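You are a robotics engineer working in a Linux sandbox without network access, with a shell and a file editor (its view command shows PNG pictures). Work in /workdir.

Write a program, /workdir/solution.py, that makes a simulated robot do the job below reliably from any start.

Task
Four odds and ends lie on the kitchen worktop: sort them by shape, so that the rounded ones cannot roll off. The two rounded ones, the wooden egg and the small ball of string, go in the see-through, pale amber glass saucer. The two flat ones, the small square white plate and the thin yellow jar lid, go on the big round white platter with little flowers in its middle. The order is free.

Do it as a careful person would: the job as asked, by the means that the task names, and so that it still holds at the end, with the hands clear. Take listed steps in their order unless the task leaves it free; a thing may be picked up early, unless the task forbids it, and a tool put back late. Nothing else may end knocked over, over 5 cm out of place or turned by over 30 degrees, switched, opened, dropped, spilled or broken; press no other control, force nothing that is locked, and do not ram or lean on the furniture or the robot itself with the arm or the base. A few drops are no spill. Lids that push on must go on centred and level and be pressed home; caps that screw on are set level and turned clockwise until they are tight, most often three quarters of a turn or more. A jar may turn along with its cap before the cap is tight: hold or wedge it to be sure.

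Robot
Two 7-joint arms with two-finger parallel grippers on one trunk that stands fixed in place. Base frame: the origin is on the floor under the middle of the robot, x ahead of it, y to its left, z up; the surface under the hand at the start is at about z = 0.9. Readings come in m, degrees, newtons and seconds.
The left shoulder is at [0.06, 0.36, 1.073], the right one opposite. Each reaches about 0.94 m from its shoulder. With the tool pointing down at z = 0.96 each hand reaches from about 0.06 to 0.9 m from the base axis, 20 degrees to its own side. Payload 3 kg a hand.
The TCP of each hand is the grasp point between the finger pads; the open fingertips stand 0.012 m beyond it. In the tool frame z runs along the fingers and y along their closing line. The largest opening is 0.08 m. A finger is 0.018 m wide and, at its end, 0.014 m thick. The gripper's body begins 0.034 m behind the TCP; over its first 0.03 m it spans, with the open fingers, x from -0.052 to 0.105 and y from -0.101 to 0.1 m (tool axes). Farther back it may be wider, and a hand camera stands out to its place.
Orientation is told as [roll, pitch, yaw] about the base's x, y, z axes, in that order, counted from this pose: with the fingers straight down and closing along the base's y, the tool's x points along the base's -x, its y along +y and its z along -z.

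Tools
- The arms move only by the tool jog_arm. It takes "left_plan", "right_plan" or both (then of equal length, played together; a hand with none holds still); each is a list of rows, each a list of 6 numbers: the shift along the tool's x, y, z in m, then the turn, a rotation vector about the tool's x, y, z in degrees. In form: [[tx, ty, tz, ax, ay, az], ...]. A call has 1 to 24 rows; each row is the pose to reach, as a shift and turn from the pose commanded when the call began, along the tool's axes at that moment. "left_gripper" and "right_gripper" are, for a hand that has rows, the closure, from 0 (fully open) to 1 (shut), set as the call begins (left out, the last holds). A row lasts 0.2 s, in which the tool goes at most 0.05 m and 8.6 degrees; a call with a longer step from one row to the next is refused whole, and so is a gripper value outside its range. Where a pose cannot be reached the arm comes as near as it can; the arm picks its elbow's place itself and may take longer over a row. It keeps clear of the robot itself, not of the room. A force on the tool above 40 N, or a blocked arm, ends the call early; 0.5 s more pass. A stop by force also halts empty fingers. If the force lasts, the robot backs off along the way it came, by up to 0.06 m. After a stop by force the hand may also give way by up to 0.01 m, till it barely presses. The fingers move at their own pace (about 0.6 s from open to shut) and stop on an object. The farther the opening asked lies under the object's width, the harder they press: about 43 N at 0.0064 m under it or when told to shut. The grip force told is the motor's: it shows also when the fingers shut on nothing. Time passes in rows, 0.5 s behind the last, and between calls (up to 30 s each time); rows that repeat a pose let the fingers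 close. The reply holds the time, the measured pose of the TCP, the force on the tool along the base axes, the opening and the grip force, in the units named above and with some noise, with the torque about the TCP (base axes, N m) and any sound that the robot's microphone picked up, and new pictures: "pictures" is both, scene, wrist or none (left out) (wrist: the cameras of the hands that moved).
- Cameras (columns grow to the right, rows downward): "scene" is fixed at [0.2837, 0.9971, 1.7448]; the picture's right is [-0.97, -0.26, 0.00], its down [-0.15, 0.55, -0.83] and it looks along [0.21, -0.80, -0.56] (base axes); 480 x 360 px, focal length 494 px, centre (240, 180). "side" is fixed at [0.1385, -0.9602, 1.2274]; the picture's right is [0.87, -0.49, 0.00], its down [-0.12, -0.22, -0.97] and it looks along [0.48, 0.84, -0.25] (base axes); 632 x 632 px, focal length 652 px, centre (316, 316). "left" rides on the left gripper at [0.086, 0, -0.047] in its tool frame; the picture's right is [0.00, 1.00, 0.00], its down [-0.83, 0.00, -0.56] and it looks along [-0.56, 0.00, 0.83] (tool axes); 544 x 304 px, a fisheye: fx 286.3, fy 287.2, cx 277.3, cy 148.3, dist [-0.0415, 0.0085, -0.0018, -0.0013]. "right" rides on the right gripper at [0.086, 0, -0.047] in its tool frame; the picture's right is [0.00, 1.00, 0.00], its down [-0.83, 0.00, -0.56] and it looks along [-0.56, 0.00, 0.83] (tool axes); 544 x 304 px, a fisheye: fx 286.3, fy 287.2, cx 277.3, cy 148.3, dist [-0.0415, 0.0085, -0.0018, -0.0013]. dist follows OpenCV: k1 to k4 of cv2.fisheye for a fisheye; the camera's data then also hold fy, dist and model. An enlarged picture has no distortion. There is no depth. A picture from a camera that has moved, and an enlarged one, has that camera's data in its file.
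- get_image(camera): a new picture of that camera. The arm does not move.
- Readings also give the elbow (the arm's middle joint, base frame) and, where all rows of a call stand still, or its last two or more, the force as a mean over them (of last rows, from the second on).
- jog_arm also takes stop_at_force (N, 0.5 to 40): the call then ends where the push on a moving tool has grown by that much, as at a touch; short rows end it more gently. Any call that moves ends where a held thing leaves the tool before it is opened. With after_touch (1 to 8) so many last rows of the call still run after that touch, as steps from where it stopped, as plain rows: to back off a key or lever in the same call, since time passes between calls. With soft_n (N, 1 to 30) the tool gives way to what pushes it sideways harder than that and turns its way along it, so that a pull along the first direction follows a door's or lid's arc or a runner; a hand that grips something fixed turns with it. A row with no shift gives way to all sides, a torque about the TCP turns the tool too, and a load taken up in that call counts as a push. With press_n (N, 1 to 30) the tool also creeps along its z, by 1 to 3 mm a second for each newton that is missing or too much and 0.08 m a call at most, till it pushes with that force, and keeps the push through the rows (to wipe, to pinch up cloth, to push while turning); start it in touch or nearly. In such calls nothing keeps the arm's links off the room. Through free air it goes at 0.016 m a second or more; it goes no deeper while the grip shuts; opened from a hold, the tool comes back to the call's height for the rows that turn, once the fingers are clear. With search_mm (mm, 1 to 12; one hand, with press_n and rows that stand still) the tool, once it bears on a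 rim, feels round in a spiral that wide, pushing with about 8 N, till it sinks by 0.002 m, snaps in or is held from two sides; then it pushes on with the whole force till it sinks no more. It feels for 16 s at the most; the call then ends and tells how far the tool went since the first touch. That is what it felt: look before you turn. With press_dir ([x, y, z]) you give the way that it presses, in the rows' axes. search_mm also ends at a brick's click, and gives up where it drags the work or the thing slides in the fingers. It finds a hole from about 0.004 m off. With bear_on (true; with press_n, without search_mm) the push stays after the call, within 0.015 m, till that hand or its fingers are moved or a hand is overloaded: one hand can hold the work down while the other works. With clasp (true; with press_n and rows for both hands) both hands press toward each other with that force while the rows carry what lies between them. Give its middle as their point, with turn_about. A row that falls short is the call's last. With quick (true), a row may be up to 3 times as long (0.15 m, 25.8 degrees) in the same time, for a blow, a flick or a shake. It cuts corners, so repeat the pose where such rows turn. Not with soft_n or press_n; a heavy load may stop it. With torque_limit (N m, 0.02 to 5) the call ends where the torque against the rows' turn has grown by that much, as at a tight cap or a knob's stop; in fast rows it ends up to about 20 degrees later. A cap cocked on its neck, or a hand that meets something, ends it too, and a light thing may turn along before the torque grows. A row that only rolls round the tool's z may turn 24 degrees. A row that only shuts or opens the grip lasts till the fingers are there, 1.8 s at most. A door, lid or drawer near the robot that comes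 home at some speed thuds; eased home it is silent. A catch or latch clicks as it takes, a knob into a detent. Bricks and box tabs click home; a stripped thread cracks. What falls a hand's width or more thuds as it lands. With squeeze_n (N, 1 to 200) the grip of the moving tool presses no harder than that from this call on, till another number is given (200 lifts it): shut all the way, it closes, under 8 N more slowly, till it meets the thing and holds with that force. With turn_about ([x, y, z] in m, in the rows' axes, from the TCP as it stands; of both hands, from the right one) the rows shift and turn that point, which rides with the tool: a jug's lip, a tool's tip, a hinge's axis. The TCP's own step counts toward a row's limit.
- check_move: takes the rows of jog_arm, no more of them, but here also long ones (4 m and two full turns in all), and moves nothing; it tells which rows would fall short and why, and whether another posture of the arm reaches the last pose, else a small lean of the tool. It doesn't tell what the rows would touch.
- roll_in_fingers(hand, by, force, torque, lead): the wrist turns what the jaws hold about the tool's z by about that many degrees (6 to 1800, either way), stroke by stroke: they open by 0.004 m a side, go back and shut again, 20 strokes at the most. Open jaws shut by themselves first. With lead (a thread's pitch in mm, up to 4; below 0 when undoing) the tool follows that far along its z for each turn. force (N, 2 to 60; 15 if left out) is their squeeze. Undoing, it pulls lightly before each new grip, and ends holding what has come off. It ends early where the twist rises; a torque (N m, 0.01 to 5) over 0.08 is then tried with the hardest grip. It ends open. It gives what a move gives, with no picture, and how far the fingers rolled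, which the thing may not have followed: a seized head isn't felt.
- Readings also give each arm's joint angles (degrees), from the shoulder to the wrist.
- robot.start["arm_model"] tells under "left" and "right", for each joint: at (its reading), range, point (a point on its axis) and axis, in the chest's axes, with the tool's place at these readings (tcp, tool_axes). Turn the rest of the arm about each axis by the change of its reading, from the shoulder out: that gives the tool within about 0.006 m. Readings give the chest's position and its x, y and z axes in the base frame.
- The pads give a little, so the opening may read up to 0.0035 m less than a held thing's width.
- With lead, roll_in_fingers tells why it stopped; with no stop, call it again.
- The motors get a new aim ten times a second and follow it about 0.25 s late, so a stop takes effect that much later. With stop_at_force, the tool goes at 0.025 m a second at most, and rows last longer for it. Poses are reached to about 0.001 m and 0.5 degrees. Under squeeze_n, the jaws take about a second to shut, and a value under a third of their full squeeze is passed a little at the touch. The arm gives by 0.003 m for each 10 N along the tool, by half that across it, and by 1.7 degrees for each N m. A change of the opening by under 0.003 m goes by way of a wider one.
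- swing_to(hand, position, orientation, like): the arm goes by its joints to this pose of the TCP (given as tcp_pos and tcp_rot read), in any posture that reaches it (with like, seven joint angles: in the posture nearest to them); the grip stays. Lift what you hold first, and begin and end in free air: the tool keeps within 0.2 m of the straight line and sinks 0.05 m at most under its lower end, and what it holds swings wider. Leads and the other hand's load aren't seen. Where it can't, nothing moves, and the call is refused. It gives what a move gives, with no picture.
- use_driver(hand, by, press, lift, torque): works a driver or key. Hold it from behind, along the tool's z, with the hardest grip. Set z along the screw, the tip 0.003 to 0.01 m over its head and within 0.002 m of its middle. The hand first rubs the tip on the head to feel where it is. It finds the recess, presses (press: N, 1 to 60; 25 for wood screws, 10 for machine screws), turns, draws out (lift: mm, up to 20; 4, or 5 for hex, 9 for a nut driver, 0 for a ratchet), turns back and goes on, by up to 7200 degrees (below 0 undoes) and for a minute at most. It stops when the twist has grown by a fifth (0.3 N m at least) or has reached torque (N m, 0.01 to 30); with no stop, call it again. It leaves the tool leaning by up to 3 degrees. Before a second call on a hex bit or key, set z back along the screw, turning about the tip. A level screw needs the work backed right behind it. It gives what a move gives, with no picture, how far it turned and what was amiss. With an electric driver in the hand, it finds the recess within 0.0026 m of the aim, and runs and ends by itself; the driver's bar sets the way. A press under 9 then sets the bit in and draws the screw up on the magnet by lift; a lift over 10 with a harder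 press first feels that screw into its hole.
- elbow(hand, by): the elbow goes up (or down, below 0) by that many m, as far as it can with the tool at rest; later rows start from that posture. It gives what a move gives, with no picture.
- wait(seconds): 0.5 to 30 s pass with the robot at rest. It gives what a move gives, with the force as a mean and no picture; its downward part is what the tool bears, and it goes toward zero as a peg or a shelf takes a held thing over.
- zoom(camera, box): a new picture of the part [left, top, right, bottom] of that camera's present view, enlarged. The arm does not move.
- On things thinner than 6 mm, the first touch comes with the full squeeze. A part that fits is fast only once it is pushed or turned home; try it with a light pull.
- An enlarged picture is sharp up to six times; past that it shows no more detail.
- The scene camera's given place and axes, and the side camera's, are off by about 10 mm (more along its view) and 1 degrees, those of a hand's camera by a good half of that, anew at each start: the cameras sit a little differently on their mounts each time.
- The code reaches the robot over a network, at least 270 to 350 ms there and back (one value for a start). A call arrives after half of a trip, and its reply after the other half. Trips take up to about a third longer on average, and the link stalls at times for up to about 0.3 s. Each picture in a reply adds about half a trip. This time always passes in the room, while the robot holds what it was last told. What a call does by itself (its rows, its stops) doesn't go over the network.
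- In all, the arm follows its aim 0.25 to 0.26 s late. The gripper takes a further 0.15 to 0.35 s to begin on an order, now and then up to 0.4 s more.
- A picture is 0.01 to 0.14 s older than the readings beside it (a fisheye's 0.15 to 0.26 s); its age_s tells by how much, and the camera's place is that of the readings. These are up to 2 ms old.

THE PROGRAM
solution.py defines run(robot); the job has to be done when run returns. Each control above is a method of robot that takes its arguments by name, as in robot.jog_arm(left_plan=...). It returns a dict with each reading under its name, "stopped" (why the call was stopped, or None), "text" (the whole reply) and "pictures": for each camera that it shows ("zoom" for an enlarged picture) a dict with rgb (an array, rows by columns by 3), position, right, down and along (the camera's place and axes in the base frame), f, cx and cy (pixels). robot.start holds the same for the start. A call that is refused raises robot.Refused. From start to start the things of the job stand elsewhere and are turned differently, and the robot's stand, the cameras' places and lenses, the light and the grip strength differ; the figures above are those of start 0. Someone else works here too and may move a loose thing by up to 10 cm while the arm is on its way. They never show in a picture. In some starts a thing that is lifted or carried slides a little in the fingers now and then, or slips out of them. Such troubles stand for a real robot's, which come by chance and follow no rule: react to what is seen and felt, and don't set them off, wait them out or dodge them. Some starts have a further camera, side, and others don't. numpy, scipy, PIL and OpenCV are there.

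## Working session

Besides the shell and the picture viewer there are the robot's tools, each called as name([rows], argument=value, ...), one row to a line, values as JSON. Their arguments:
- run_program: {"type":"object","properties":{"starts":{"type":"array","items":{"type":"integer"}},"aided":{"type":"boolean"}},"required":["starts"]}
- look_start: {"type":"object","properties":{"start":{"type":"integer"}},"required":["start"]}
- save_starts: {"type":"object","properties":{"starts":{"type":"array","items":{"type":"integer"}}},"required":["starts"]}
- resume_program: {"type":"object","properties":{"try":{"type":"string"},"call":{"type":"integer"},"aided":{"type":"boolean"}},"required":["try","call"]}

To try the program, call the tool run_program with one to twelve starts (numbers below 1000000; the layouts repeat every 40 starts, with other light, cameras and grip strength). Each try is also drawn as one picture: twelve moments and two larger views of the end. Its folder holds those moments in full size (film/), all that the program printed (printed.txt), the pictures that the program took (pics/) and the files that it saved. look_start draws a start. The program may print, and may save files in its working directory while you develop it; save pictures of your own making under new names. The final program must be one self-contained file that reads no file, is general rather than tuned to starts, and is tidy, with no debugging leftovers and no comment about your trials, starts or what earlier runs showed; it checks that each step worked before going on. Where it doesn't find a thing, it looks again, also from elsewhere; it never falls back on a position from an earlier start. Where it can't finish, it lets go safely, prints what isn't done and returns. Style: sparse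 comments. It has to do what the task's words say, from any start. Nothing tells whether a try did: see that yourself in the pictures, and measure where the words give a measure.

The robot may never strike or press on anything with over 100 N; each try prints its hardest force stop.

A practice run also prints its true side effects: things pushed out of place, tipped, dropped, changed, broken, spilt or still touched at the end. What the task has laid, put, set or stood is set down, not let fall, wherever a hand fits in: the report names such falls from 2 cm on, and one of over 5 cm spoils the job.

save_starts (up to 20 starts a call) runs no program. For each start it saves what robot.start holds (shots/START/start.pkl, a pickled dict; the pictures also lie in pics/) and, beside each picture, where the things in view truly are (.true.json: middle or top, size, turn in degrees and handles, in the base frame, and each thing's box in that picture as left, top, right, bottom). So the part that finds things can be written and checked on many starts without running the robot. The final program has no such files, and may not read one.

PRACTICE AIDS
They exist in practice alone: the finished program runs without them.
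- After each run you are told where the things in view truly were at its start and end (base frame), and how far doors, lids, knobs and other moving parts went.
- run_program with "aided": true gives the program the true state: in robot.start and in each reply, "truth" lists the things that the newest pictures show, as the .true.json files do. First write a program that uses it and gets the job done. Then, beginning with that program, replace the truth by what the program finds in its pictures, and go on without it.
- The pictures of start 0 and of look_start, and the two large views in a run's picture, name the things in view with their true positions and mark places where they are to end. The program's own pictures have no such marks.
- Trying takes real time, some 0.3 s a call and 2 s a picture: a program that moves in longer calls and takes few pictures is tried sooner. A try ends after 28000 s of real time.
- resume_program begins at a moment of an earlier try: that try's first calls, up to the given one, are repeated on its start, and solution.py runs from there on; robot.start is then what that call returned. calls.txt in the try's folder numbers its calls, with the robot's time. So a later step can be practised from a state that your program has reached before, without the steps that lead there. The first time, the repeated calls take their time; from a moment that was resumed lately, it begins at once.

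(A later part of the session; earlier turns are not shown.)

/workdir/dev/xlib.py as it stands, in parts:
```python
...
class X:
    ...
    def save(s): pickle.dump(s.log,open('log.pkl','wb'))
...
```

run_program(starts=[260,261,262,263,264,265,266,267,268,269])

```text
start 260: the program ran to its end; ended at 422 s after 192 calls; force stops 0; side effects: none; picture: runs/038_start260/film.png
truly, at the start (base frame, m): darning egg middle [0.692, -0.246, 0.92], turned -90.0 degrees; amber glass saucer middle [0.633, -0.063, 0.911], turned 180.0 degrees; small ball of kitchen string middle [0.796, -0.222, 0.921], turned -140.0 degrees; pulp tray middle [0.6, -0.21, 0.905], turned -180.0 degrees; floral cake platter middle [0.703, -0.428, 0.911], turned -180.0 degrees; spare jar lid middle [0.561, 0.293, 0.905], turned -9.0 degrees; dishwasher load dial middle [0.539, -0.149, 0.768], turned to 0.0 degrees (shut 0.0, open 90.0); dishwasher programme dial middle [0.539, -0.429, 0.782], turned to 0.0 degrees (shut 0.0, open 210.0); dishwasher start button middle [0.544, -0.094, 0.755], slid to -0.0 (shut 0.0, open 0.004); murex shell middle [0.858, 0.016, 0.963], turned -118.0 degrees; washing machine temperature dial middle [0.539, 0.139, 0.774], turned to -0.0 degrees (shut 0.0, open 210.0)
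truly, at the end (base frame, m): darning egg middle [0.64, -0.057, 0.925], turned -119.0 degrees; amber glass saucer middle [0.633, -0.063, 0.911], turned -180.0 degrees; small ball of kitchen string middle [0.61, -0.088, 0.926], turned -110.0 degrees; pulp tray middle [0.703, -0.39, 0.911], turned -180.0 degrees; floral cake platter middle [0.703, -0.428, 0.911], turned -180.0 degrees; spare jar lid middle [0.678, -0.483, 0.911], turned 21.0 degrees; cheese cube middle [0.66, 0.44, 0.919], turned 162.0 degrees; upturned steel saucepan middle [0.52, -0.663, 0.962], turned 156.0 degrees; cheese saucer middle [0.64, 0.57, 0.907], turned -90.0 degrees; cheese grater crank middle [0.737, 0.555, 1.042], turned to -0.1 degrees (shut 0.0, open 360.0); dishwasher programme dial middle [0.539, -0.429, 0.782], turned to 0.0 degrees (shut 0.0, open 210.0); left tilt-out flap middle [0.266, -0.563, 0.787], turned to -0.0 degrees (shut 0.0, open 40.0); cheese cube middle [0.71, 0.44, 0.919], turned -171.0 degrees; small cheese board middle [0.71, 0.44, 0.904], turned -90.0 degrees
truly, parts that move: dishwasher load dial turns from 0 (shut) to 90 (open) degrees: 0 at the start, 0 to 0 on the way, 0 at the end; dishwasher programme dial turns from 0 (shut) to 210 (open) degrees: 0 at the start, 0 to 0 on the way, 0 at the end; dishwasher start button slides from 0 (shut) to 4 (open) mm: -0 at the start, -0 to -0 on the way, -0 at the end; washing machine temperature dial turns from 0 (shut) to 210 (open) degrees: -0 at the start, -0 to -0 on the way, -0 at the end; washing machine spin dial turns from 0 (shut) to 90 (open) degrees: -0 at the start, -0 to -0 on the way, -0 at the end; left tilt-out flap turns from 0 (shut) to 40 (open) degrees: -0 at the start, -0 to -0 on the way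, -0 at the end; washing machine programme dial turns from 0 (shut) to 210 (open) degrees: -0 at the start, -0 to -0 on the way, -0 at the end; cheese grater crank turns from 0 (shut) to 360 (open) degrees: -0.1 at the start, -0.1 to -0.1 on the way, -0.1 at the end
Done: the square plate lies in its place, the platter.
Done: the yellow lid lies in its place, the platter.
Done: the wooden egg lies in its place, the glass saucer.
Done: the ball of string lies in its place, the glass saucer.

start 261: the program ran to its end; ended at 470 s after 219 calls; force stops 0; side effects: none; picture: runs/038_start261/film.png
truly, at the start (base frame, m): darning egg middle [0.701, -0.231, 0.92], turned 49.0 degrees; amber glass saucer middle [0.659, -0.033, 0.911], turned 93.0 degrees; small ball of kitchen string middle [0.782, -0.182, 0.921], turned 29.0 degrees; pulp tray middle [0.6, -0.21, 0.905], turned -180.0 degrees; floral cake platter middle [0.703, -0.428, 0.911], turned -180.0 degrees; spare jar lid middle [0.606, 0.25, 0.905], turned -101.0 degrees; upturned steel saucepan middle [0.52, -0.663, 0.962], turned 156.0 degrees; dishwasher programme dial middle [0.539, -0.429, 0.782], turned to 0.0 degrees (shut 0.0, open 210.0); honey dipper middle [0.869, -0.555, 1.087], turned -140.0 degrees; pottery dove middle [0.9, -0.62, 1.118], turned -138.0 degrees; red patterned draining mat middle [0.528, -0.788, 0.913], turned -180.0 degrees; small cream pot lid middle [0.471, -0.825, 0.989], turned -152.0 degrees
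truly, at the end (base frame, m): darning egg middle [0.651, -0.025, 0.925], turned 49.0 degrees; amber glass saucer middle [0.659, -0.033, 0.911], turned 93.0 degrees; small ball of kitchen string middle [0.697, -0.035, 0.926], turned -1.0 degrees; pulp tray middle [0.725, -0.387, 0.913], turned 74.0 degrees; floral cake platter middle [0.703, -0.428, 0.911], turned 180.0 degrees; spare jar lid middle [0.668, -0.463, 0.911], turned -95.0 degrees; cheese cube middle [0.66, 0.44, 0.919], turned 162.0 degrees; upturned steel saucepan middle [0.52, -0.663, 0.962], turned 156.0 degrees; cheese saucer middle [0.64, 0.57, 0.907], turned -90.0 degrees; cheese grater crank middle [0.737, 0.555, 1.042], turned to -0.1 degrees (shut 0.0, open 360.0); dishwasher programme dial middle [0.539, -0.429, 0.782], turned to 0.0 degrees (shut 0.0, open 210.0); cheese cube middle [0.71, 0.44, 0.919], turned -171.0 degrees; left tilt-out flap middle [0.266, -0.563, 0.787], turned to -0.0 degrees (shut 0.0, open 40.0); small cheese board middle [0.71, 0.44, 0.904], turned -90.0 degrees
truly, parts that move: dishwasher programme dial turns from 0 (shut) to 210 (open) degrees: 0 at the start, 0 to 0 on the way, 0 at the end; washing machine temperature dial turns from 0 (shut) to 210 (open) degrees: -0 at the start, -0 to -0 on the way, -0 at the end; left tilt-out flap turns from 0 (shut) to 40 (open) degrees: -0 at the start, -0 to -0 on the way, -0 at the end; washing machine programme dial turns from 0 (shut) to 210 (open) degrees: -0 at the start, -0 to -0 on the way, -0 at the end; washing machine spin dial turns from 0 (shut) to 90 (open) degrees: -0 at the start, -0 to -0 on the way, -0 at the end; cheese grater crank turns from 0 (shut) to 360 (open) degrees: -0.1 at the start, -0.1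 to -0.1 on the way, -0.1 at the end; washing machine start button slides from 0 (shut) to 4 (open) mm: -0 at the start, -0 to -0 on the way, -0 at the end; dishwasher load dial turns from 0 (shut) to 90 (open) degrees: 0 at the start, 0 to 0 on the way, 0 at the end
Setback: the right arm did not get through: stopped in row 1 (right hand): the held thing left the tool; the commanded pose is now the measured one.
Setback: the square plate is no longer where it was.
Done: the square plate lies in its place, the platter.
Done: the yellow lid lies in its place, the platter.
Done: the wooden egg lies in its place, the glass saucer.
Done: the ball of string lies in its place, the glass saucer.

start 262: the program ran to its end; ended at 491 s after 199 calls; force stops 0; side effects: none; picture: runs/038_start262/film.png
truly, at the start (base frame, m): darning egg middle [0.905, -0.316, 0.92], turned 44.0 degrees; amber glass saucer middle [0.633, -0.063, 0.911], turned 180.0 degrees; small ball of kitchen string middle [0.78, -0.216, 0.921], turned -154.0 degrees; pulp tray middle [0.568, -0.213, 0.905], turned 1.0 degrees; floral cake platter middle [0.703, -0.428, 0.911], turned -180.0 degrees; spare jar lid middle [0.687, 0.105, 0.905], turned 35.0 degrees; upturned steel saucepan middle [0.52, -0.663, 0.962], turned 156.0 degrees; murex shell middle [0.858, 0.016, 0.963], turned -118.0 degrees; dishwasher programme dial middle [0.539, -0.429, 0.782], turned to 0.0 degrees (shut 0.0, open 210.0); wicker table mat middle [0.87, 0.035, 0.904], turned -180.0 degrees; honey dipper middle [0.869, -0.555, 1.087], turned -140.0 degrees
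truly, at the end (base frame, m): darning egg middle [0.62, -0.051, 0.925], turned 31.0 degrees; amber glass saucer middle [0.633, -0.063, 0.911], turned -180.0 degrees; small ball of kitchen string middle [0.668, -0.064, 0.926], turned -169.0 degrees; pulp tray middle [0.704, -0.382, 0.911], turned 0.0 degrees; floral cake platter middle [0.703, -0.428, 0.911], turned -180.0 degrees; spare jar lid middle [0.702, -0.475, 0.911], turned 125.0 degrees; cheese cube middle [0.66, 0.44, 0.919], turned 162.0 degrees; upturned steel saucepan middle [0.52, -0.663, 0.962], turned 156.0 degrees; cheese saucer middle [0.64, 0.57, 0.907], turned -90.0 degrees; dishwasher programme dial middle [0.539, -0.429, 0.782], turned to 0.0 degrees (shut 0.0, open 210.0); cheese grater crank middle [0.737, 0.555, 1.042], turned to -0.1 degrees (shut 0.0, open 360.0); left tilt-out flap middle [0.266, -0.563, 0.787], turned to -0.0 degrees (shut 0.0, open 40.0); cheese cube middle [0.71, 0.44, 0.919], turned -171.0 degrees; small cheese board middle [0.71, 0.44, 0.904], turned -90.0 degrees
truly, parts that move: dishwasher programme dial turns from 0 (shut) to 210 (open) degrees: 0 at the start, 0 to 0 on the way, 0 at the end; left tilt-out flap turns from 0 (shut) to 40 (open) degrees: -0 at the start, -0 to -0 on the way, -0 at the end; washing machine programme dial turns from 0 (shut) to 210 (open) degrees: -0 at the start, -0 to -0 on the way, -0 at the end; washing machine temperature dial turns from 0 (shut) to 210 (open) degrees: -0 at the start, -0 to -0 on the way, -0 at the end; washing machine spin dial turns from 0 (shut) to 90 (open) degrees: -0 at the start, -0 to -0 on the way, -0 at the end; cheese grater crank turns from 0 (shut) to 360 (open) degrees: -0.1 at the start, -0.1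 to -0.1 on the way, -0.1 at the end; washing machine start button slides from 0 (shut) to 4 (open) mm: -0 at the start, -0 to -0 on the way, -0 at the end; dishwasher load dial turns from 0 (shut) to 90 (open) degrees: 0 at the start, 0 to 0 on the way, 0 at the end
Done: the square plate lies in its place, the platter.
Done: the yellow lid lies in its place, the platter.
Done: the wooden egg lies in its place, the glass saucer.
Done: the ball of string lies in its place, the glass saucer.

start 263: the program ran to its end; ended at 456 s after 210 calls; force stops 0; side effects: none; picture: runs/038_start263/film.png
truly, at the start (base frame, m): darning egg middle [0.775, -0.218, 0.92], turned -142.0 degrees; amber glass saucer middle [0.652, -0.034, 0.911], turned -19.0 degrees; small ball of kitchen string middle [0.906, -0.233, 0.921], turned -150.0 degrees; pulp tray middle [0.65, -0.21, 0.905], turned 180.0 degrees; floral cake platter middle [0.753, -0.428, 0.911], turned 180.0 degrees; spare jar lid middle [0.736, 0.178, 0.905], turned -48.0 degrees; washing machine temperature dial middle [0.589, 0.139, 0.774], turned to -0.0 degrees (shut 0.0, open 210.0); washing machine spin dial middle [0.589, 0.214, 0.774], turned to -0.0 degrees (shut 0.0, open 90.0); cheese cube middle [0.71, 0.44, 0.919], turned 162.0 degrees; washing machine programme dial middle [0.589, 0.044, 0.772], turned to -0.0 degrees (shut 0.0, open 210.0); murex shell middle [0.908, 0.015, 0.963], turned -118.0 degrees; upturned steel saucepan middle [0.569, -0.663, 0.962], turned 156.0 degrees; dishwasher programme dial middle [0.589, -0.429, 0.782], turned to 0.0 degrees (shut 0.0, open 210.0); washing machine start button middle [0.594, 0.294, 0.772], slid to -0.0 (shut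 0.0, open 0.004); cheese cube middle [0.76, 0.44, 0.919], turned -171.0 degrees; small cheese board middle [0.76, 0.44, 0.904], turned -90.0 degrees
truly, at the end (base frame, m): darning egg middle [0.645, -0.022, 0.925], turned -142.0 degrees; amber glass saucer middle [0.652, -0.034, 0.911], turned -19.0 degrees; small ball of kitchen string middle [0.638, -0.068, 0.926], turned -91.0 degrees; pulp tray middle [0.752, -0.382, 0.911], turned -179.0 degrees; floral cake platter middle [0.753, -0.428, 0.911], turned 180.0 degrees; spare jar lid middle [0.731, -0.477, 0.911], turned -11.0 degrees; left tilt-out flap middle [0.315, -0.563, 0.787], turned to -0.0 degrees (shut 0.0, open 40.0); upturned steel saucepan middle [0.569, -0.663, 0.962], turned 156.0 degrees; cheese cube middle [0.71, 0.44, 0.919], turned 162.0 degrees
truly, parts that move: washing machine temperature dial turns from 0 (shut) to 210 (open) degrees: -0 at the start, -0 to -0 on the way, -0 at the end; washing machine spin dial turns from 0 (shut) to 90 (open) degrees: -0 at the start, -0 to -0 on the way, -0 at the end; washing machine programme dial turns from 0 (shut) to 210 (open) degrees: -0 at the start, -0 to -0 on the way, -0 at the end; dishwasher programme dial turns from 0 (shut) to 210 (open) degrees: 0 at the start, 0 to 0 on the way, 0 at the end; washing machine start button slides from 0 (shut) to 4 (open) mm: -0 at the start, -0 to -0 on the way, -0 at the end; cheese grater crank turns from 0 (shut) to 360 (open) degrees: -0.1 at the start, -0.1 to -0.1 on the way, -0.1 at the end; left tilt-out flap turns from 0 (shut) to 40 (open) degrees: -0 at the start, -0 to -0 on the way, -0 at the end; dishwasher load dial turns from 0 (shut) to 90 (open) degrees: 0 at the start, 0 to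 0 on the way, 0 at the end
Setback: the right arm did not get through: stopped in row 15 (right hand): the held thing left the tool; the commanded pose is now the measured one.
Setback: the right arm did not get through: stopped in row 6 (right hand): the held thing left the tool; the commanded pose is now the measured one.
Done: the square plate lies in its place, the platter.
Done: the yellow lid lies in its place, the platter.
Done: the wooden egg lies in its place, the glass saucer.
Done: the ball of string lies in its place, the glass saucer.

start 264: the program ran to its end; ended at 399 s after 175 calls; force stops 0; side effects: none; picture: runs/038_start264/film.png
truly, at the start (base frame, m): darning egg middle [0.578, 0.324, 0.92], turned 2.0 degrees; amber glass saucer middle [0.324, 0.526, 0.911], turned -39.0 degrees; small ball of kitchen string middle [0.624, 0.403, 0.921], turned -97.0 degrees; pulp tray middle [0.477, 0.439, 0.905], turned -163.0 degrees; floral cake platter middle [0.764, 0.23, 0.911], turned -135.0 degrees; spare jar lid middle [0.223, 0.701, 0.905], turned 107.0 degrees; murex shell middle [0.56, 0.653, 0.963], turned -73.0 degrees; wicker table mat middle [0.555, 0.675, 0.904], turned -135.0 degrees; dishwasher programme dial middle [0.649, 0.114, 0.782], turned to 0.0 degrees (shut 0.0, open 210.0); washing machine programme dial middle [0.315, 0.448, 0.772], turned to -0.0 degrees (shut 0.0, open 210.0); upturned steel saucepan middle [0.801, -0.066, 0.962], turned -159.0 degrees
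truly, at the end (base frame, m): darning egg middle [0.32, 0.536, 0.925], turned 1.0 degrees; amber glass saucer middle [0.324, 0.526, 0.911], turned -39.0 degrees; small ball of kitchen string middle [0.363, 0.527, 0.926], turned -97.0 degrees; pulp tray middle [0.762, 0.193, 0.911], turned -177.0 degrees; floral cake platter middle [0.764, 0.23, 0.911], turned -135.0 degrees; spare jar lid middle [0.742, 0.286, 0.911], turned -27.0 degrees; murex shell middle [0.56, 0.653, 0.963], turned -73.0 degrees; washing machine programme dial middle [0.315, 0.448, 0.772], turned to -0.0 degrees (shut 0.0, open 210.0); dishwasher load dial middle [0.451, 0.311, 0.768], turned to 0.0 degrees (shut 0.0, open 90.0); dishwasher start button middle [0.416, 0.354, 0.755], slid to -0.0 (shut 0.0, open 0.004); watering can middle [0.405, -0.696, 0.905], turned -171.0 degrees; right tilt-out flap middle [0.214, -0.51, 0.787], turned to -0.0 degrees (shut 0.0, open 40.0); washing machine temperature dial middle [0.248, 0.515, 0.774], turned to -0.0 degrees (shut 0.0, open 210.0); wicker table mat middle [0.555, 0.675, 0.904], turned -135.0 degrees
truly, parts that move: dishwasher programme dial turns from 0 (shut) to 210 (open) degrees: 0 at the start, 0 to 0 on the way, 0 at the end; washing machine programme dial turns from 0 (shut) to 210 (open) degrees: -0 at the start, -0 to -0 on the way, -0 at the end; left tilt-out flap turns from 0 (shut) to 40 (open) degrees: -0 at the start, -0 to -0 on the way, -0 at the end; right tilt-out flap turns from 0 (shut) to 40 (open) degrees: -0 at the start, -0 to -0 on the way, -0 at the end; dishwasher load dial turns from 0 (shut) to 90 (open) degrees: 0 at the start, 0 to 0 on the way, 0 at the end; dishwasher start button slides from 0 (shut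) to 4 (open) mm: -0 at the start, -0 to -0 on the way, -0 at the end; washing machine temperature dial turns from 0 (shut) to 210 (open) degrees: -0 at the start, -0 to -0 on the way, -0 at the end; tap spout turns from 0 (shut) to 90 (open) degrees: 0 at the start, 0 to 0 on the way, 0 at the end
Done: the square plate lies in its place, the platter.
Done: the yellow lid lies in its place, the platter.
Done: the wooden egg lies in its place, the glass saucer.
Done: the ball of string lies in its place, the glass saucer.

start 265: the program ran to its end; ended at 422 s after 201 calls; force stops 0; side effects: none; picture: runs/038_start265/film.png
truly, at the start (base frame, m): darning egg middle [0.708, -0.192, 0.92], turned -144.0 degrees; amber glass saucer middle [0.633, -0.063, 0.911], turned 180.0 degrees; small ball of kitchen string middle [0.787, -0.156, 0.921], turned -156.0 degrees; pulp tray middle [0.6, -0.21, 0.905], turned -180.0 degrees; floral cake platter middle [0.703, -0.428, 0.911], turned -180.0 degrees; spare jar lid middle [0.568, 0.248, 0.905], turned 178.0 degrees; washing machine temperature dial middle [0.539, 0.139, 0.774], turned to -0.0 degrees (shut 0.0, open 210.0); washing machine spin dial middle [0.539, 0.214, 0.774], turned to -0.0 degrees (shut 0.0, open 90.0); cheese cube middle [0.66, 0.44, 0.919], turned 162.0 degrees; washing machine start button middle [0.544, 0.294, 0.772], slid to -0.0 (shut 0.0, open 0.004); washing machine programme dial middle [0.539, 0.044, 0.772], turned to -0.0 degrees (shut 0.0, open 210.0); cheese cube middle [0.71, 0.44, 0.919], turned -171.0 degrees; dishwasher programme dial middle [0.539, -0.429, 0.782], turned to 0.0 degrees (shut 0.0, open 210.0); upturned steel saucepan middle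 [0.52, -0.663, 0.962], turned 156.0 degrees; small cheese board middle [0.71, 0.44, 0.904], turned -90.0 degrees; murex shell middle [0.858, 0.016, 0.963], turned -118.0 degrees
truly, at the end (base frame, m): darning egg middle [0.622, -0.043, 0.925], turned -158.0 degrees; amber glass saucer middle [0.633, -0.063, 0.911], turned -180.0 degrees; small ball of kitchen string middle [0.645, -0.096, 0.926], turned -95.0 degrees; pulp tray middle [0.702, -0.389, 0.911], turned -180.0 degrees; floral cake platter middle [0.703, -0.428, 0.911], turned -180.0 degrees; spare jar lid middle [0.678, -0.481, 0.911], turned -153.0 degrees; cheese cube middle [0.66, 0.44, 0.919], turned 162.0 degrees; upturned steel saucepan middle [0.52, -0.663, 0.962], turned 156.0 degrees; cheese saucer middle [0.64, 0.57, 0.907], turned -90.0 degrees; cheese grater crank middle [0.737, 0.555, 1.042], turned to -0.1 degrees (shut 0.0, open 360.0); dishwasher programme dial middle [0.539, -0.429, 0.782], turned to 0.0 degrees (shut 0.0, open 210.0); left tilt-out flap middle [0.266, -0.563, 0.787], turned to -0.0 degrees (shut 0.0, open 40.0); cheese cube middle [0.71, 0.44, 0.919], turned -171.0 degrees; small cheese board middle [0.71, 0.44, 0.904], turned -90.0 degrees
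truly, parts that move: washing machine temperature dial turns from 0 (shut) to 210 (open) degrees: -0 at the start, -0 to -0 on the way, -0 at the end; washing machine spin dial turns from 0 (shut) to 90 (open) degrees: -0 at the start, -0 to -0 on the way, -0 at the end; washing machine start button slides from 0 (shut) to 4 (open) mm: -0 at the start, -0 to -0 on the way, -0 at the end; washing machine programme dial turns from 0 (shut) to 210 (open) degrees: -0 at the start, -0 to -0 on the way, -0 at the end; dishwasher programme dial turns from 0 (shut) to 210 (open) degrees: 0 at the start, 0 to 0 on the way, 0 at the end; cheese grater crank turns from 0 (shut) to 360 (open) degrees: -0.1 at the start, -0.1 to -0.1 on the way, -0.1 at the end; left tilt-out flap turns from 0 (shut) to 40 (open) degrees: -0 at the start, -0 to -0 on the way, -0 at the end; dishwasher load dial turns from 0 (shut) to 90 (open) degrees: 0 at the start, 0 to 0 on the way, 0 at the end
Done: the square plate lies in its place, the platter.
Done: the yellow lid lies in its place, the platter.
Done: the wooden egg lies in its place, the glass saucer.
Done: the ball of string lies in its place, the glass saucer.

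start 266: the program ran to its end; ended at 459 s after 211 calls; force stops 0; side effects: none; picture: runs/038_start266/film.png
truly, at the start (base frame, m): darning egg middle [0.743, -0.22, 0.92], turned -128.0 degrees; amber glass saucer middle [0.633, -0.063, 0.911], turned 180.0 degrees; small ball of kitchen string middle [0.823, -0.198, 0.921], turned 102.0 degrees; pulp tray middle [0.591, -0.212, 0.905], turned 170.0 degrees; floral cake platter middle [0.703, -0.428, 0.911], turned -180.0 degrees; spare jar lid middle [0.566, 0.101, 0.905], turned 20.0 degrees; murex shell middle [0.858, 0.016, 0.963], turned -118.0 degrees; wicker table mat middle [0.87, 0.035, 0.904], turned -180.0 degrees; upturned steel saucepan middle [0.52, -0.663, 0.962], turned 156.0 degrees; dishwasher programme dial middle [0.539, -0.429, 0.782], turned to 0.0 degrees (shut 0.0, open 210.0); washing machine temperature dial middle [0.539, 0.139, 0.774], turned to -0.0 degrees (shut 0.0, open 210.0); washing machine programme dial middle [0.539, 0.044, 0.772], turned to -0.0 degrees (shut 0.0, open 210.0); cheese cube middle [0.66, 0.44, 0.919], turned 162.0 degrees; cheese cube middle [0.71, 0.44, 0.919], turned -171.0 degrees; washing machine spin dial middle [0.539, 0.214, 0.774], turned to -0.0 degrees (shut 0.0, open 90.0); cheese cube middle [0.76, 0.44, 0.919], turned 171.0 degrees
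truly, at the end (base frame, m): darning egg middle [0.644, -0.073, 0.925], turned -113.0 degrees; amber glass saucer middle [0.633, -0.063, 0.911], turned -180.0 degrees; small ball of kitchen string middle [0.633, -0.031, 0.926], turned 177.0 degrees; pulp tray middle [0.719, -0.394, 0.911], turned 155.0 degrees; floral cake platter middle [0.703, -0.428, 0.911], turned -180.0 degrees; spare jar lid middle [0.682, -0.483, 0.911], turned 50.0 degrees; cheese cube middle [0.66, 0.44, 0.919], turned 162.0 degrees; upturned steel saucepan middle [0.52, -0.663, 0.962], turned 156.0 degrees; cheese saucer middle [0.64, 0.57, 0.907], turned -90.0 degrees; cheese grater crank middle [0.737, 0.555, 1.042], turned to -0.1 degrees (shut 0.0, open 360.0); dishwasher programme dial middle [0.539, -0.429, 0.782], turned to 0.0 degrees (shut 0.0, open 210.0); left tilt-out flap middle [0.266, -0.563, 0.787], turned to -0.0 degrees (shut 0.0, open 40.0); cheese cube middle [0.71, 0.44, 0.919], turned -171.0 degrees; small cheese board middle [0.71, 0.44, 0.904], turned -90.0 degrees
truly, parts that move: dishwasher programme dial turns from 0 (shut) to 210 (open) degrees: 0 at the start, 0 to 0 on the way, 0 at the end; washing machine temperature dial turns from 0 (shut) to 210 (open) degrees: -0 at the start, -0 to -0 on the way, -0 at the end; washing machine programme dial turns from 0 (shut) to 210 (open) degrees: -0 at the start, -0 to -0 on the way, -0 at the end; washing machine spin dial turns from 0 (shut) to 90 (open) degrees: -0 at the start, -0 to -0 on the way, -0 at the end; left tilt-out flap turns from 0 (shut) to 40 (open) degrees: -0 at the start, -0 to -0 on the way, -0 at the end; cheese grater crank turns from 0 (shut) to 360 (open) degrees: -0.1 at the start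, -0.1 to -0.1 on the way, -0.1 at the end; washing machine start button slides from 0 (shut) to 4 (open) mm: -0 at the start, -0 to -0 on the way, -0 at the end; dishwasher load dial turns from 0 (shut) to 90 (open) degrees: 0 at the start, 0 to 0 on the way, 0 at the end
Setback: the wooden egg is no longer where it was.
Done: the square plate lies in its place, the platter.
Done: the yellow lid lies in its place, the platter.
Done: the wooden egg lies in its place, the glass saucer.
Done: the ball of string lies in its place, the glass saucer.

start 267: the program ran to its end; ended at 429 s after 212 calls; force stops 0; side effects: none; picture: runs/038_start267/film.png
truly, at the start (base frame, m): darning egg middle [0.738, -0.276, 0.92], turned 105.0 degrees; amber glass saucer middle [0.633, -0.113, 0.911], turned 180.0 degrees; small ball of kitchen string middle [0.86, -0.27, 0.921], turned 175.0 degrees; pulp tray middle [0.6, -0.26, 0.905], turned 180.0 degrees; floral cake platter middle [0.703, -0.478, 0.911], turned 180.0 degrees; spare jar lid middle [0.66, 0.232, 0.905], turned 91.0 degrees; dishwasher programme dial middle [0.539, -0.479, 0.782], turned to 0.0 degrees (shut 0.0, open 210.0); upturned steel saucepan middle [0.519, -0.713, 0.962], turned 156.0 degrees; washing machine temperature dial middle [0.539, 0.089, 0.774], turned to -0.0 degrees (shut 0.0, open 210.0); washing machine programme dial middle [0.539, -0.006, 0.772], turned to -0.0 degrees (shut 0.0, open 210.0); dishwasher load dial middle [0.539, -0.199, 0.768], turned to 0.0 degrees (shut 0.0, open 90.0); washing machine spin dial middle [0.539, 0.164, 0.774], turned to -0.0 degrees (shut 0.0, open 90.0)
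truly, at the end (base frame, m): darning egg middle [0.64, -0.106, 0.925], turned 107.0 degrees; amber glass saucer middle [0.633, -0.113, 0.911], turned 180.0 degrees; small ball of kitchen string middle [0.632, -0.148, 0.926], turned -95.0 degrees; pulp tray middle [0.729, -0.454, 0.911], turned 135.0 degrees; floral cake platter middle [0.703, -0.478, 0.911], turned 180.0 degrees; spare jar lid middle [0.662, -0.52, 0.911], turned 90.0 degrees; cheese cube middle [0.66, 0.39, 0.919], turned 162.0 degrees; cheese saucer middle [0.64, 0.52, 0.907], turned -90.0 degrees; cheese grater crank middle [0.737, 0.505, 1.042], turned to -0.1 degrees (shut 0.0, open 360.0); cheese cube middle [0.71, 0.39, 0.919], turned -171.0 degrees; dishwasher programme dial middle [0.539, -0.479, 0.782], turned to 0.0 degrees (shut 0.0, open 210.0); upturned steel saucepan middle [0.519, -0.713, 0.962], turned 156.0 degrees; small cheese board middle [0.71, 0.39, 0.904], turned -90.0 degrees
truly, parts that move: dishwasher programme dial turns from 0 (shut) to 210 (open) degrees: 0 at the start, 0 to 0 on the way, 0 at the end; washing machine temperature dial turns from 0 (shut) to 210 (open) degrees: -0 at the start, -0 to -0 on the way, -0 at the end; washing machine programme dial turns from 0 (shut) to 210 (open) degrees: -0 at the start, -0 to -0 on the way, -0 at the end; dishwasher load dial turns from 0 (shut) to 90 (open) degrees: 0 at the start, 0 to 0 on the way, 0 at the end; washing machine spin dial turns from 0 (shut) to 90 (open) degrees: -0 at the start, -0 to -0 on the way, -0 at the end; washing machine start button slides from 0 (shut) to 4 (open) mm: -0 at the start, -0 to -0 on the way, -0 at the end; left tilt-out flap turns from 0 (shut) to 40 (open) degrees: -0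 at the start, -0 to -0 on the way, -0 at the end; cheese grater crank turns from 0 (shut) to 360 (open) degrees: -0.1 at the start, -0.1 to -0.1 on the way, -0.1 at the end
Done: the square plate lies in its place, the platter.
Done: the yellow lid lies in its place, the platter.
Done: the wooden egg lies in its place, the glass saucer.
Done: the ball of string lies in its place, the glass saucer.

start 268: the program ran to its end; ended at 437 s after 202 calls; force stops 0; side effects: none; picture: runs/038_start268/film.png
truly, at the start (base frame, m): darning egg middle [0.777, -0.228, 0.92], turned 35.0 degrees; amber glass saucer middle [0.658, 0.053, 0.911], turned -152.0 degrees; small ball of kitchen string middle [0.722, -0.098, 0.921], turned 47.0 degrees; pulp tray middle [0.65, -0.21, 0.905], turned -180.0 degrees; floral cake platter middle [0.753, -0.428, 0.911], turned -180.0 degrees; spare jar lid middle [0.623, 0.244, 0.905], turned 155.0 degrees; cheese cube middle [0.71, 0.44, 0.919], turned 162.0 degrees; washing machine temperature dial middle [0.589, 0.139, 0.774], turned to -0.0 degrees (shut 0.0, open 210.0); washing machine spin dial middle [0.589, 0.214, 0.774], turned to -0.0 degrees (shut 0.0, open 90.0); cheese cube middle [0.76, 0.44, 0.919], turned -171.0 degrees; murex shell middle [0.908, 0.016, 0.963], turned -118.0 degrees; washing machine start button middle [0.594, 0.294, 0.772], slid to -0.0 (shut 0.0, open 0.004); washing machine programme dial middle [0.589, 0.044, 0.772], turned to -0.0 degrees (shut 0.0, open 210.0); small cheese board middle [0.76, 0.44, 0.904], turned -90.0 degrees; cheese cube middle [0.81, 0.44, 0.919], turned 171.0 degrees; wicker table mat middle [0.92, 0.035, 0.904], turned -180.0 degrees
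truly, at the end (base frame, m): darning egg middle [0.656, 0.061, 0.925], turned 35.0 degrees; amber glass saucer middle [0.658, 0.053, 0.911], turned -152.0 degrees; small ball of kitchen string middle [0.621, 0.039, 0.926], turned 48.0 degrees; pulp tray middle [0.752, -0.389, 0.911], turned 180.0 degrees; floral cake platter middle [0.753, -0.428, 0.911], turned -180.0 degrees; spare jar lid middle [0.73, -0.484, 0.911], turned -145.0 degrees; left tilt-out flap middle [0.316, -0.563, 0.787], turned to -0.0 degrees (shut 0.0, open 40.0); upturned steel saucepan middle [0.57, -0.663, 0.962], turned 156.0 degrees; cheese cube middle [0.71, 0.44, 0.919], turned 162.0 degrees
truly, parts that move: washing machine temperature dial turns from 0 (shut) to 210 (open) degrees: -0 at the start, -0 to -0 on the way, -0 at the end; washing machine spin dial turns from 0 (shut) to 90 (open) degrees: -0 at the start, -0 to -0 on the way, -0 at the end; washing machine start button slides from 0 (shut) to 4 (open) mm: -0 at the start, -0 to -0 on the way, -0 at the end; washing machine programme dial turns from 0 (shut) to 210 (open) degrees: -0 at the start, -0 to -0 on the way, -0 at the end; cheese grater crank turns from 0 (shut) to 360 (open) degrees: -0.1 at the start, -0.1 to -0.1 on the way, -0.1 at the end; left tilt-out flap turns from 0 (shut) to 40 (open) degrees: -0 at the start, -0 to -0 on the way, -0 at the end; dishwasher programme dial turns from 0 (shut) to 210 (open) degrees: 0 at the start, 0 to 0 on the way, 0 at the end; dishwasher load dial turns from 0 (shut) to 90 (open) degrees: 0 at the start, 0 to 0 on the way, 0 at the end
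Setback: the right arm did not get through: stopped in row 13 (right hand): the held thing left the tool; the commanded pose is now the measured one.
Done: the square plate lies in its place, the platter.
Done: the yellow lid lies in its place, the platter.
Done: the wooden egg lies in its place, the glass saucer.
Done: the ball of string lies in its place, the glass saucer.

start 269: the program ran to its end; ended at 485 s after 216 calls; force stops 0; side effects: none; picture: runs/038_start269/film.png
truly, at the start (base frame, m): darning egg middle [0.71, -0.232, 0.92], turned 6.0 degrees; amber glass saucer middle [0.633, -0.063, 0.911], turned 180.0 degrees; small ball of kitchen string middle [0.861, -0.202, 0.921], turned 2.0 degrees; pulp tray middle [0.6, -0.21, 0.905], turned -180.0 degrees; floral cake platter middle [0.703, -0.428, 0.911], turned -180.0 degrees; spare jar lid middle [0.651, 0.129, 0.905], turned 69.0 degrees; murex shell middle [0.858, 0.016, 0.963], turned -118.0 degrees; wicker table mat middle [0.87, 0.035, 0.904], turned -180.0 degrees; upturned steel saucepan middle [0.52, -0.663, 0.962], turned 156.0 degrees; washing machine temperature dial middle [0.539, 0.139, 0.774], turned to -0.0 degrees (shut 0.0, open 210.0); washing machine programme dial middle [0.539, 0.044, 0.772], turned to -0.0 degrees (shut 0.0, open 210.0); washing machine spin dial middle [0.539, 0.214, 0.774], turned to -0.0 degrees (shut 0.0, open 90.0); cheese cube middle [0.66, 0.44, 0.919], turned 162.0 degrees; cheese cube middle [0.71, 0.44, 0.919], turned -171.0 degrees; dishwasher programme dial middle [0.539, -0.429, 0.782], turned to 0.0 degrees (shut 0.0, open 210.0); small cheese board middle [0.71, 0.44, 0.904], turned -90.0 degrees
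truly, at the end (base frame, m): darning egg middle [0.633, -0.053, 0.925], turned 6.0 degrees; amber glass saucer middle [0.633, -0.063, 0.911], turned -180.0 degrees; small ball of kitchen string middle [0.673, -0.063, 0.926], turned -13.0 degrees; pulp tray middle [0.705, -0.376, 0.914], turned 179.0 degrees; floral cake platter middle [0.703, -0.428, 0.911], turned -180.0 degrees; spare jar lid middle [0.68, -0.482, 0.911], turned 87.0 degrees; cheese cube middle [0.66, 0.44, 0.919], turned 162.0 degrees; upturned steel saucepan middle [0.52, -0.663, 0.962], turned 156.0 degrees; cheese saucer middle [0.64, 0.57, 0.907], turned -90.0 degrees; cheese grater crank middle [0.737, 0.555, 1.042], turned to -0.1 degrees (shut 0.0, open 360.0); dishwasher programme dial middle [0.539, -0.429, 0.782], turned to 0.0 degrees (shut 0.0, open 210.0); left tilt-out flap middle [0.266, -0.563, 0.787], turned to -0.0 degrees (shut 0.0, open 40.0); cheese cube middle [0.71, 0.44, 0.919], turned -171.0 degrees; small cheese board middle [0.71, 0.44, 0.904], turned -90.0 degrees
truly, parts that move: washing machine temperature dial turns from 0 (shut) to 210 (open) degrees: -0 at the start, -0 to -0 on the way, -0 at the end; washing machine programme dial turns from 0 (shut) to 210 (open) degrees: -0 at the start, -0 to -0 on the way, -0 at the end; washing machine spin dial turns from 0 (shut) to 90 (open) degrees: -0 at the start, -0 to -0 on the way, -0 at the end; dishwasher programme dial turns from 0 (shut) to 210 (open) degrees: 0 at the start, 0 to 0 on the way, 0 at the end; washing machine start button slides from 0 (shut) to 4 (open) mm: -0 at the start, -0 to -0 on the way, -0 at the end; left tilt-out flap turns from 0 (shut) to 40 (open) degrees: -0 at the start, -0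 to -0 on the way, -0 at the end; cheese grater crank turns from 0 (shut) to 360 (open) degrees: -0.1 at the start, -0.1 to -0.1 on the way, -0.1 at the end; dishwasher load dial turns from 0 (shut) to 90 (open) degrees: 0 at the start, 0 to 0 on the way, 0 at the end
Setback: the yellow lid is no longer where it was.
Done: the square plate lies in its place, the platter.
Done: the yellow lid lies in its place, the platter.
Done: the wooden egg lies in its place, the glass saucer.
Done: the ball of string lies in its place, the glass saucer.
```

```bash
cd /workdir && for r in runs/03[4568]_*; do cmp -s solution.py $r/solution.py || echo "differs $r"; done; echo "tries: $(ls -d runs/03[4568]_* | wc -l)"
echo "tries with slip/lost grip: $(grep -l -E 'left the tool|not in the fingers' runs/03[4568]_*/printed.txt | wc -l)"
echo "of last ten: $(grep -l -E 'left the tool|not in the fingers' runs/038_*/printed.txt | wc -l)"
cat runs/03[4568]_*/printed.txt | sed 's/row [0-9]*/row N/' | cut -c1-110 | sort | uniq -c
awk 'length>100' solution.py | wc -l; grep -n -i -E "inject|debug|truth|trial|pickle|open\(" solution.py
python3 - <<'E'
from PIL import Image, ImageDraw
import glob
runs=sorted(glob.glob('runs/038_*'))
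o=Image.new('RGB',(5*400,2*300))
for k,r in enumerate(runs):
    im=Image.open(sorted(glob.glob(r+'/film/*.png'))[-1]).convert('RGB')
    w,h=im.size; c=int(h*4/3); im=im.crop(((w-c)//2,0,(w+c)//2,h)).resize((400,300),Image.LANCZOS)
    ImageDraw.Draw(im).text((4,4),r[-3:],fill=(0,255,0)); o.paste(im,(k%5*400,k//5*300))
o.save('dev/out/last_ten.png')
E
```

```text
tries: 40
tries with slip/lost grip: 14
of last ten: 3
     40 Done: the ball of string lies in its place, the glass saucer.
     40 Done: the square plate lies in its place, the platter.
     40 Done: the wooden egg lies in its place, the glass saucer.
     40 Done: the yellow lid lies in its place, the platter.
      1 Setback: the left arm did not get through: stopped in row N (left hand): the held thing left the tool; the com
     21 Setback: the right arm did not get through: stopped in row N (right hand): the held thing left the tool; the c
      2 Setback: the square plate is no longer where it was.
      2 Setback: the square plate is not in the fingers.
      4 Setback: the wooden egg is no longer where it was.
      4 Setback: the yellow lid is no longer where it was.
0
```

View /workdir/dev/out/last_ten.png

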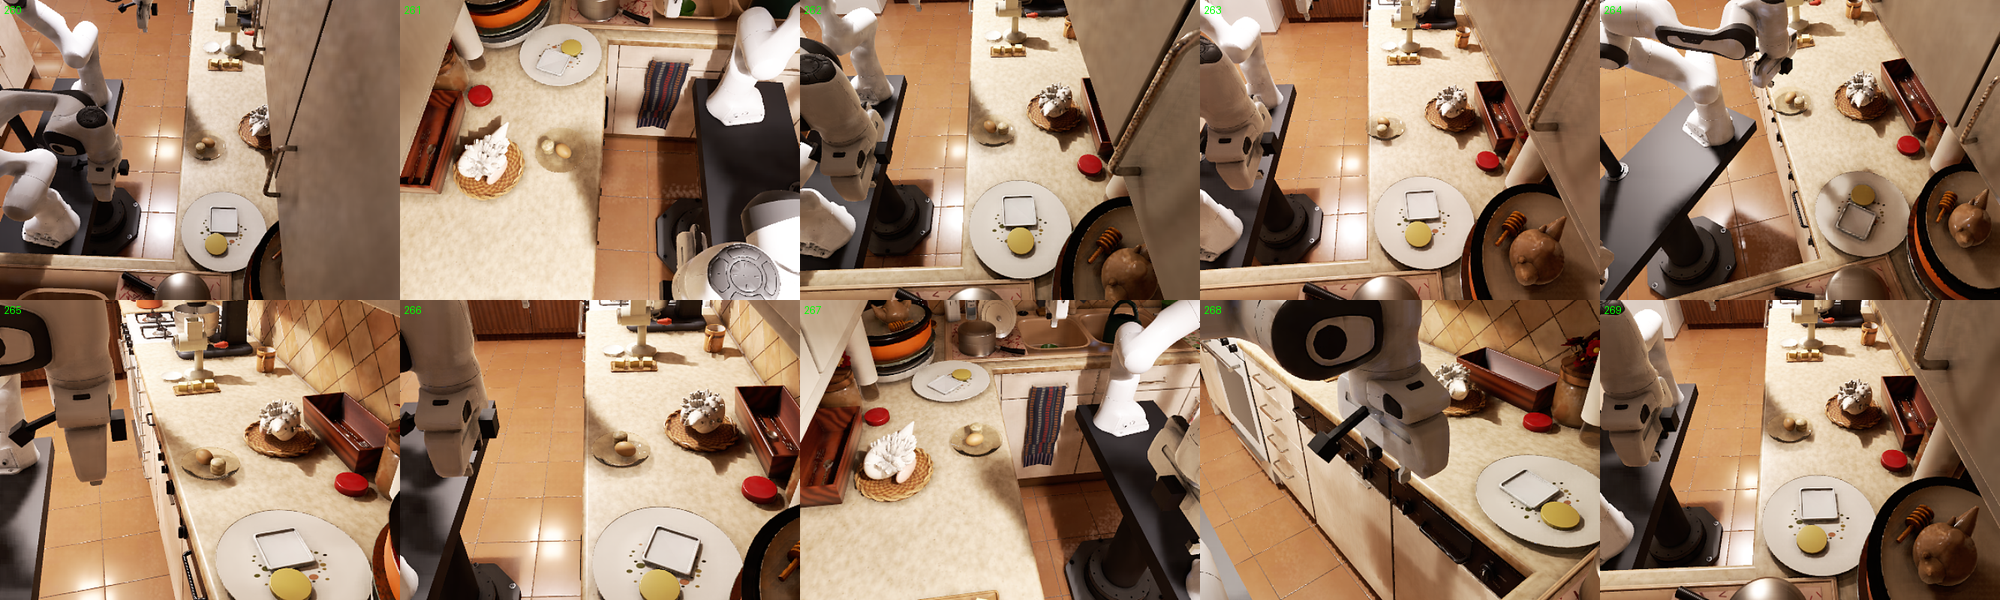

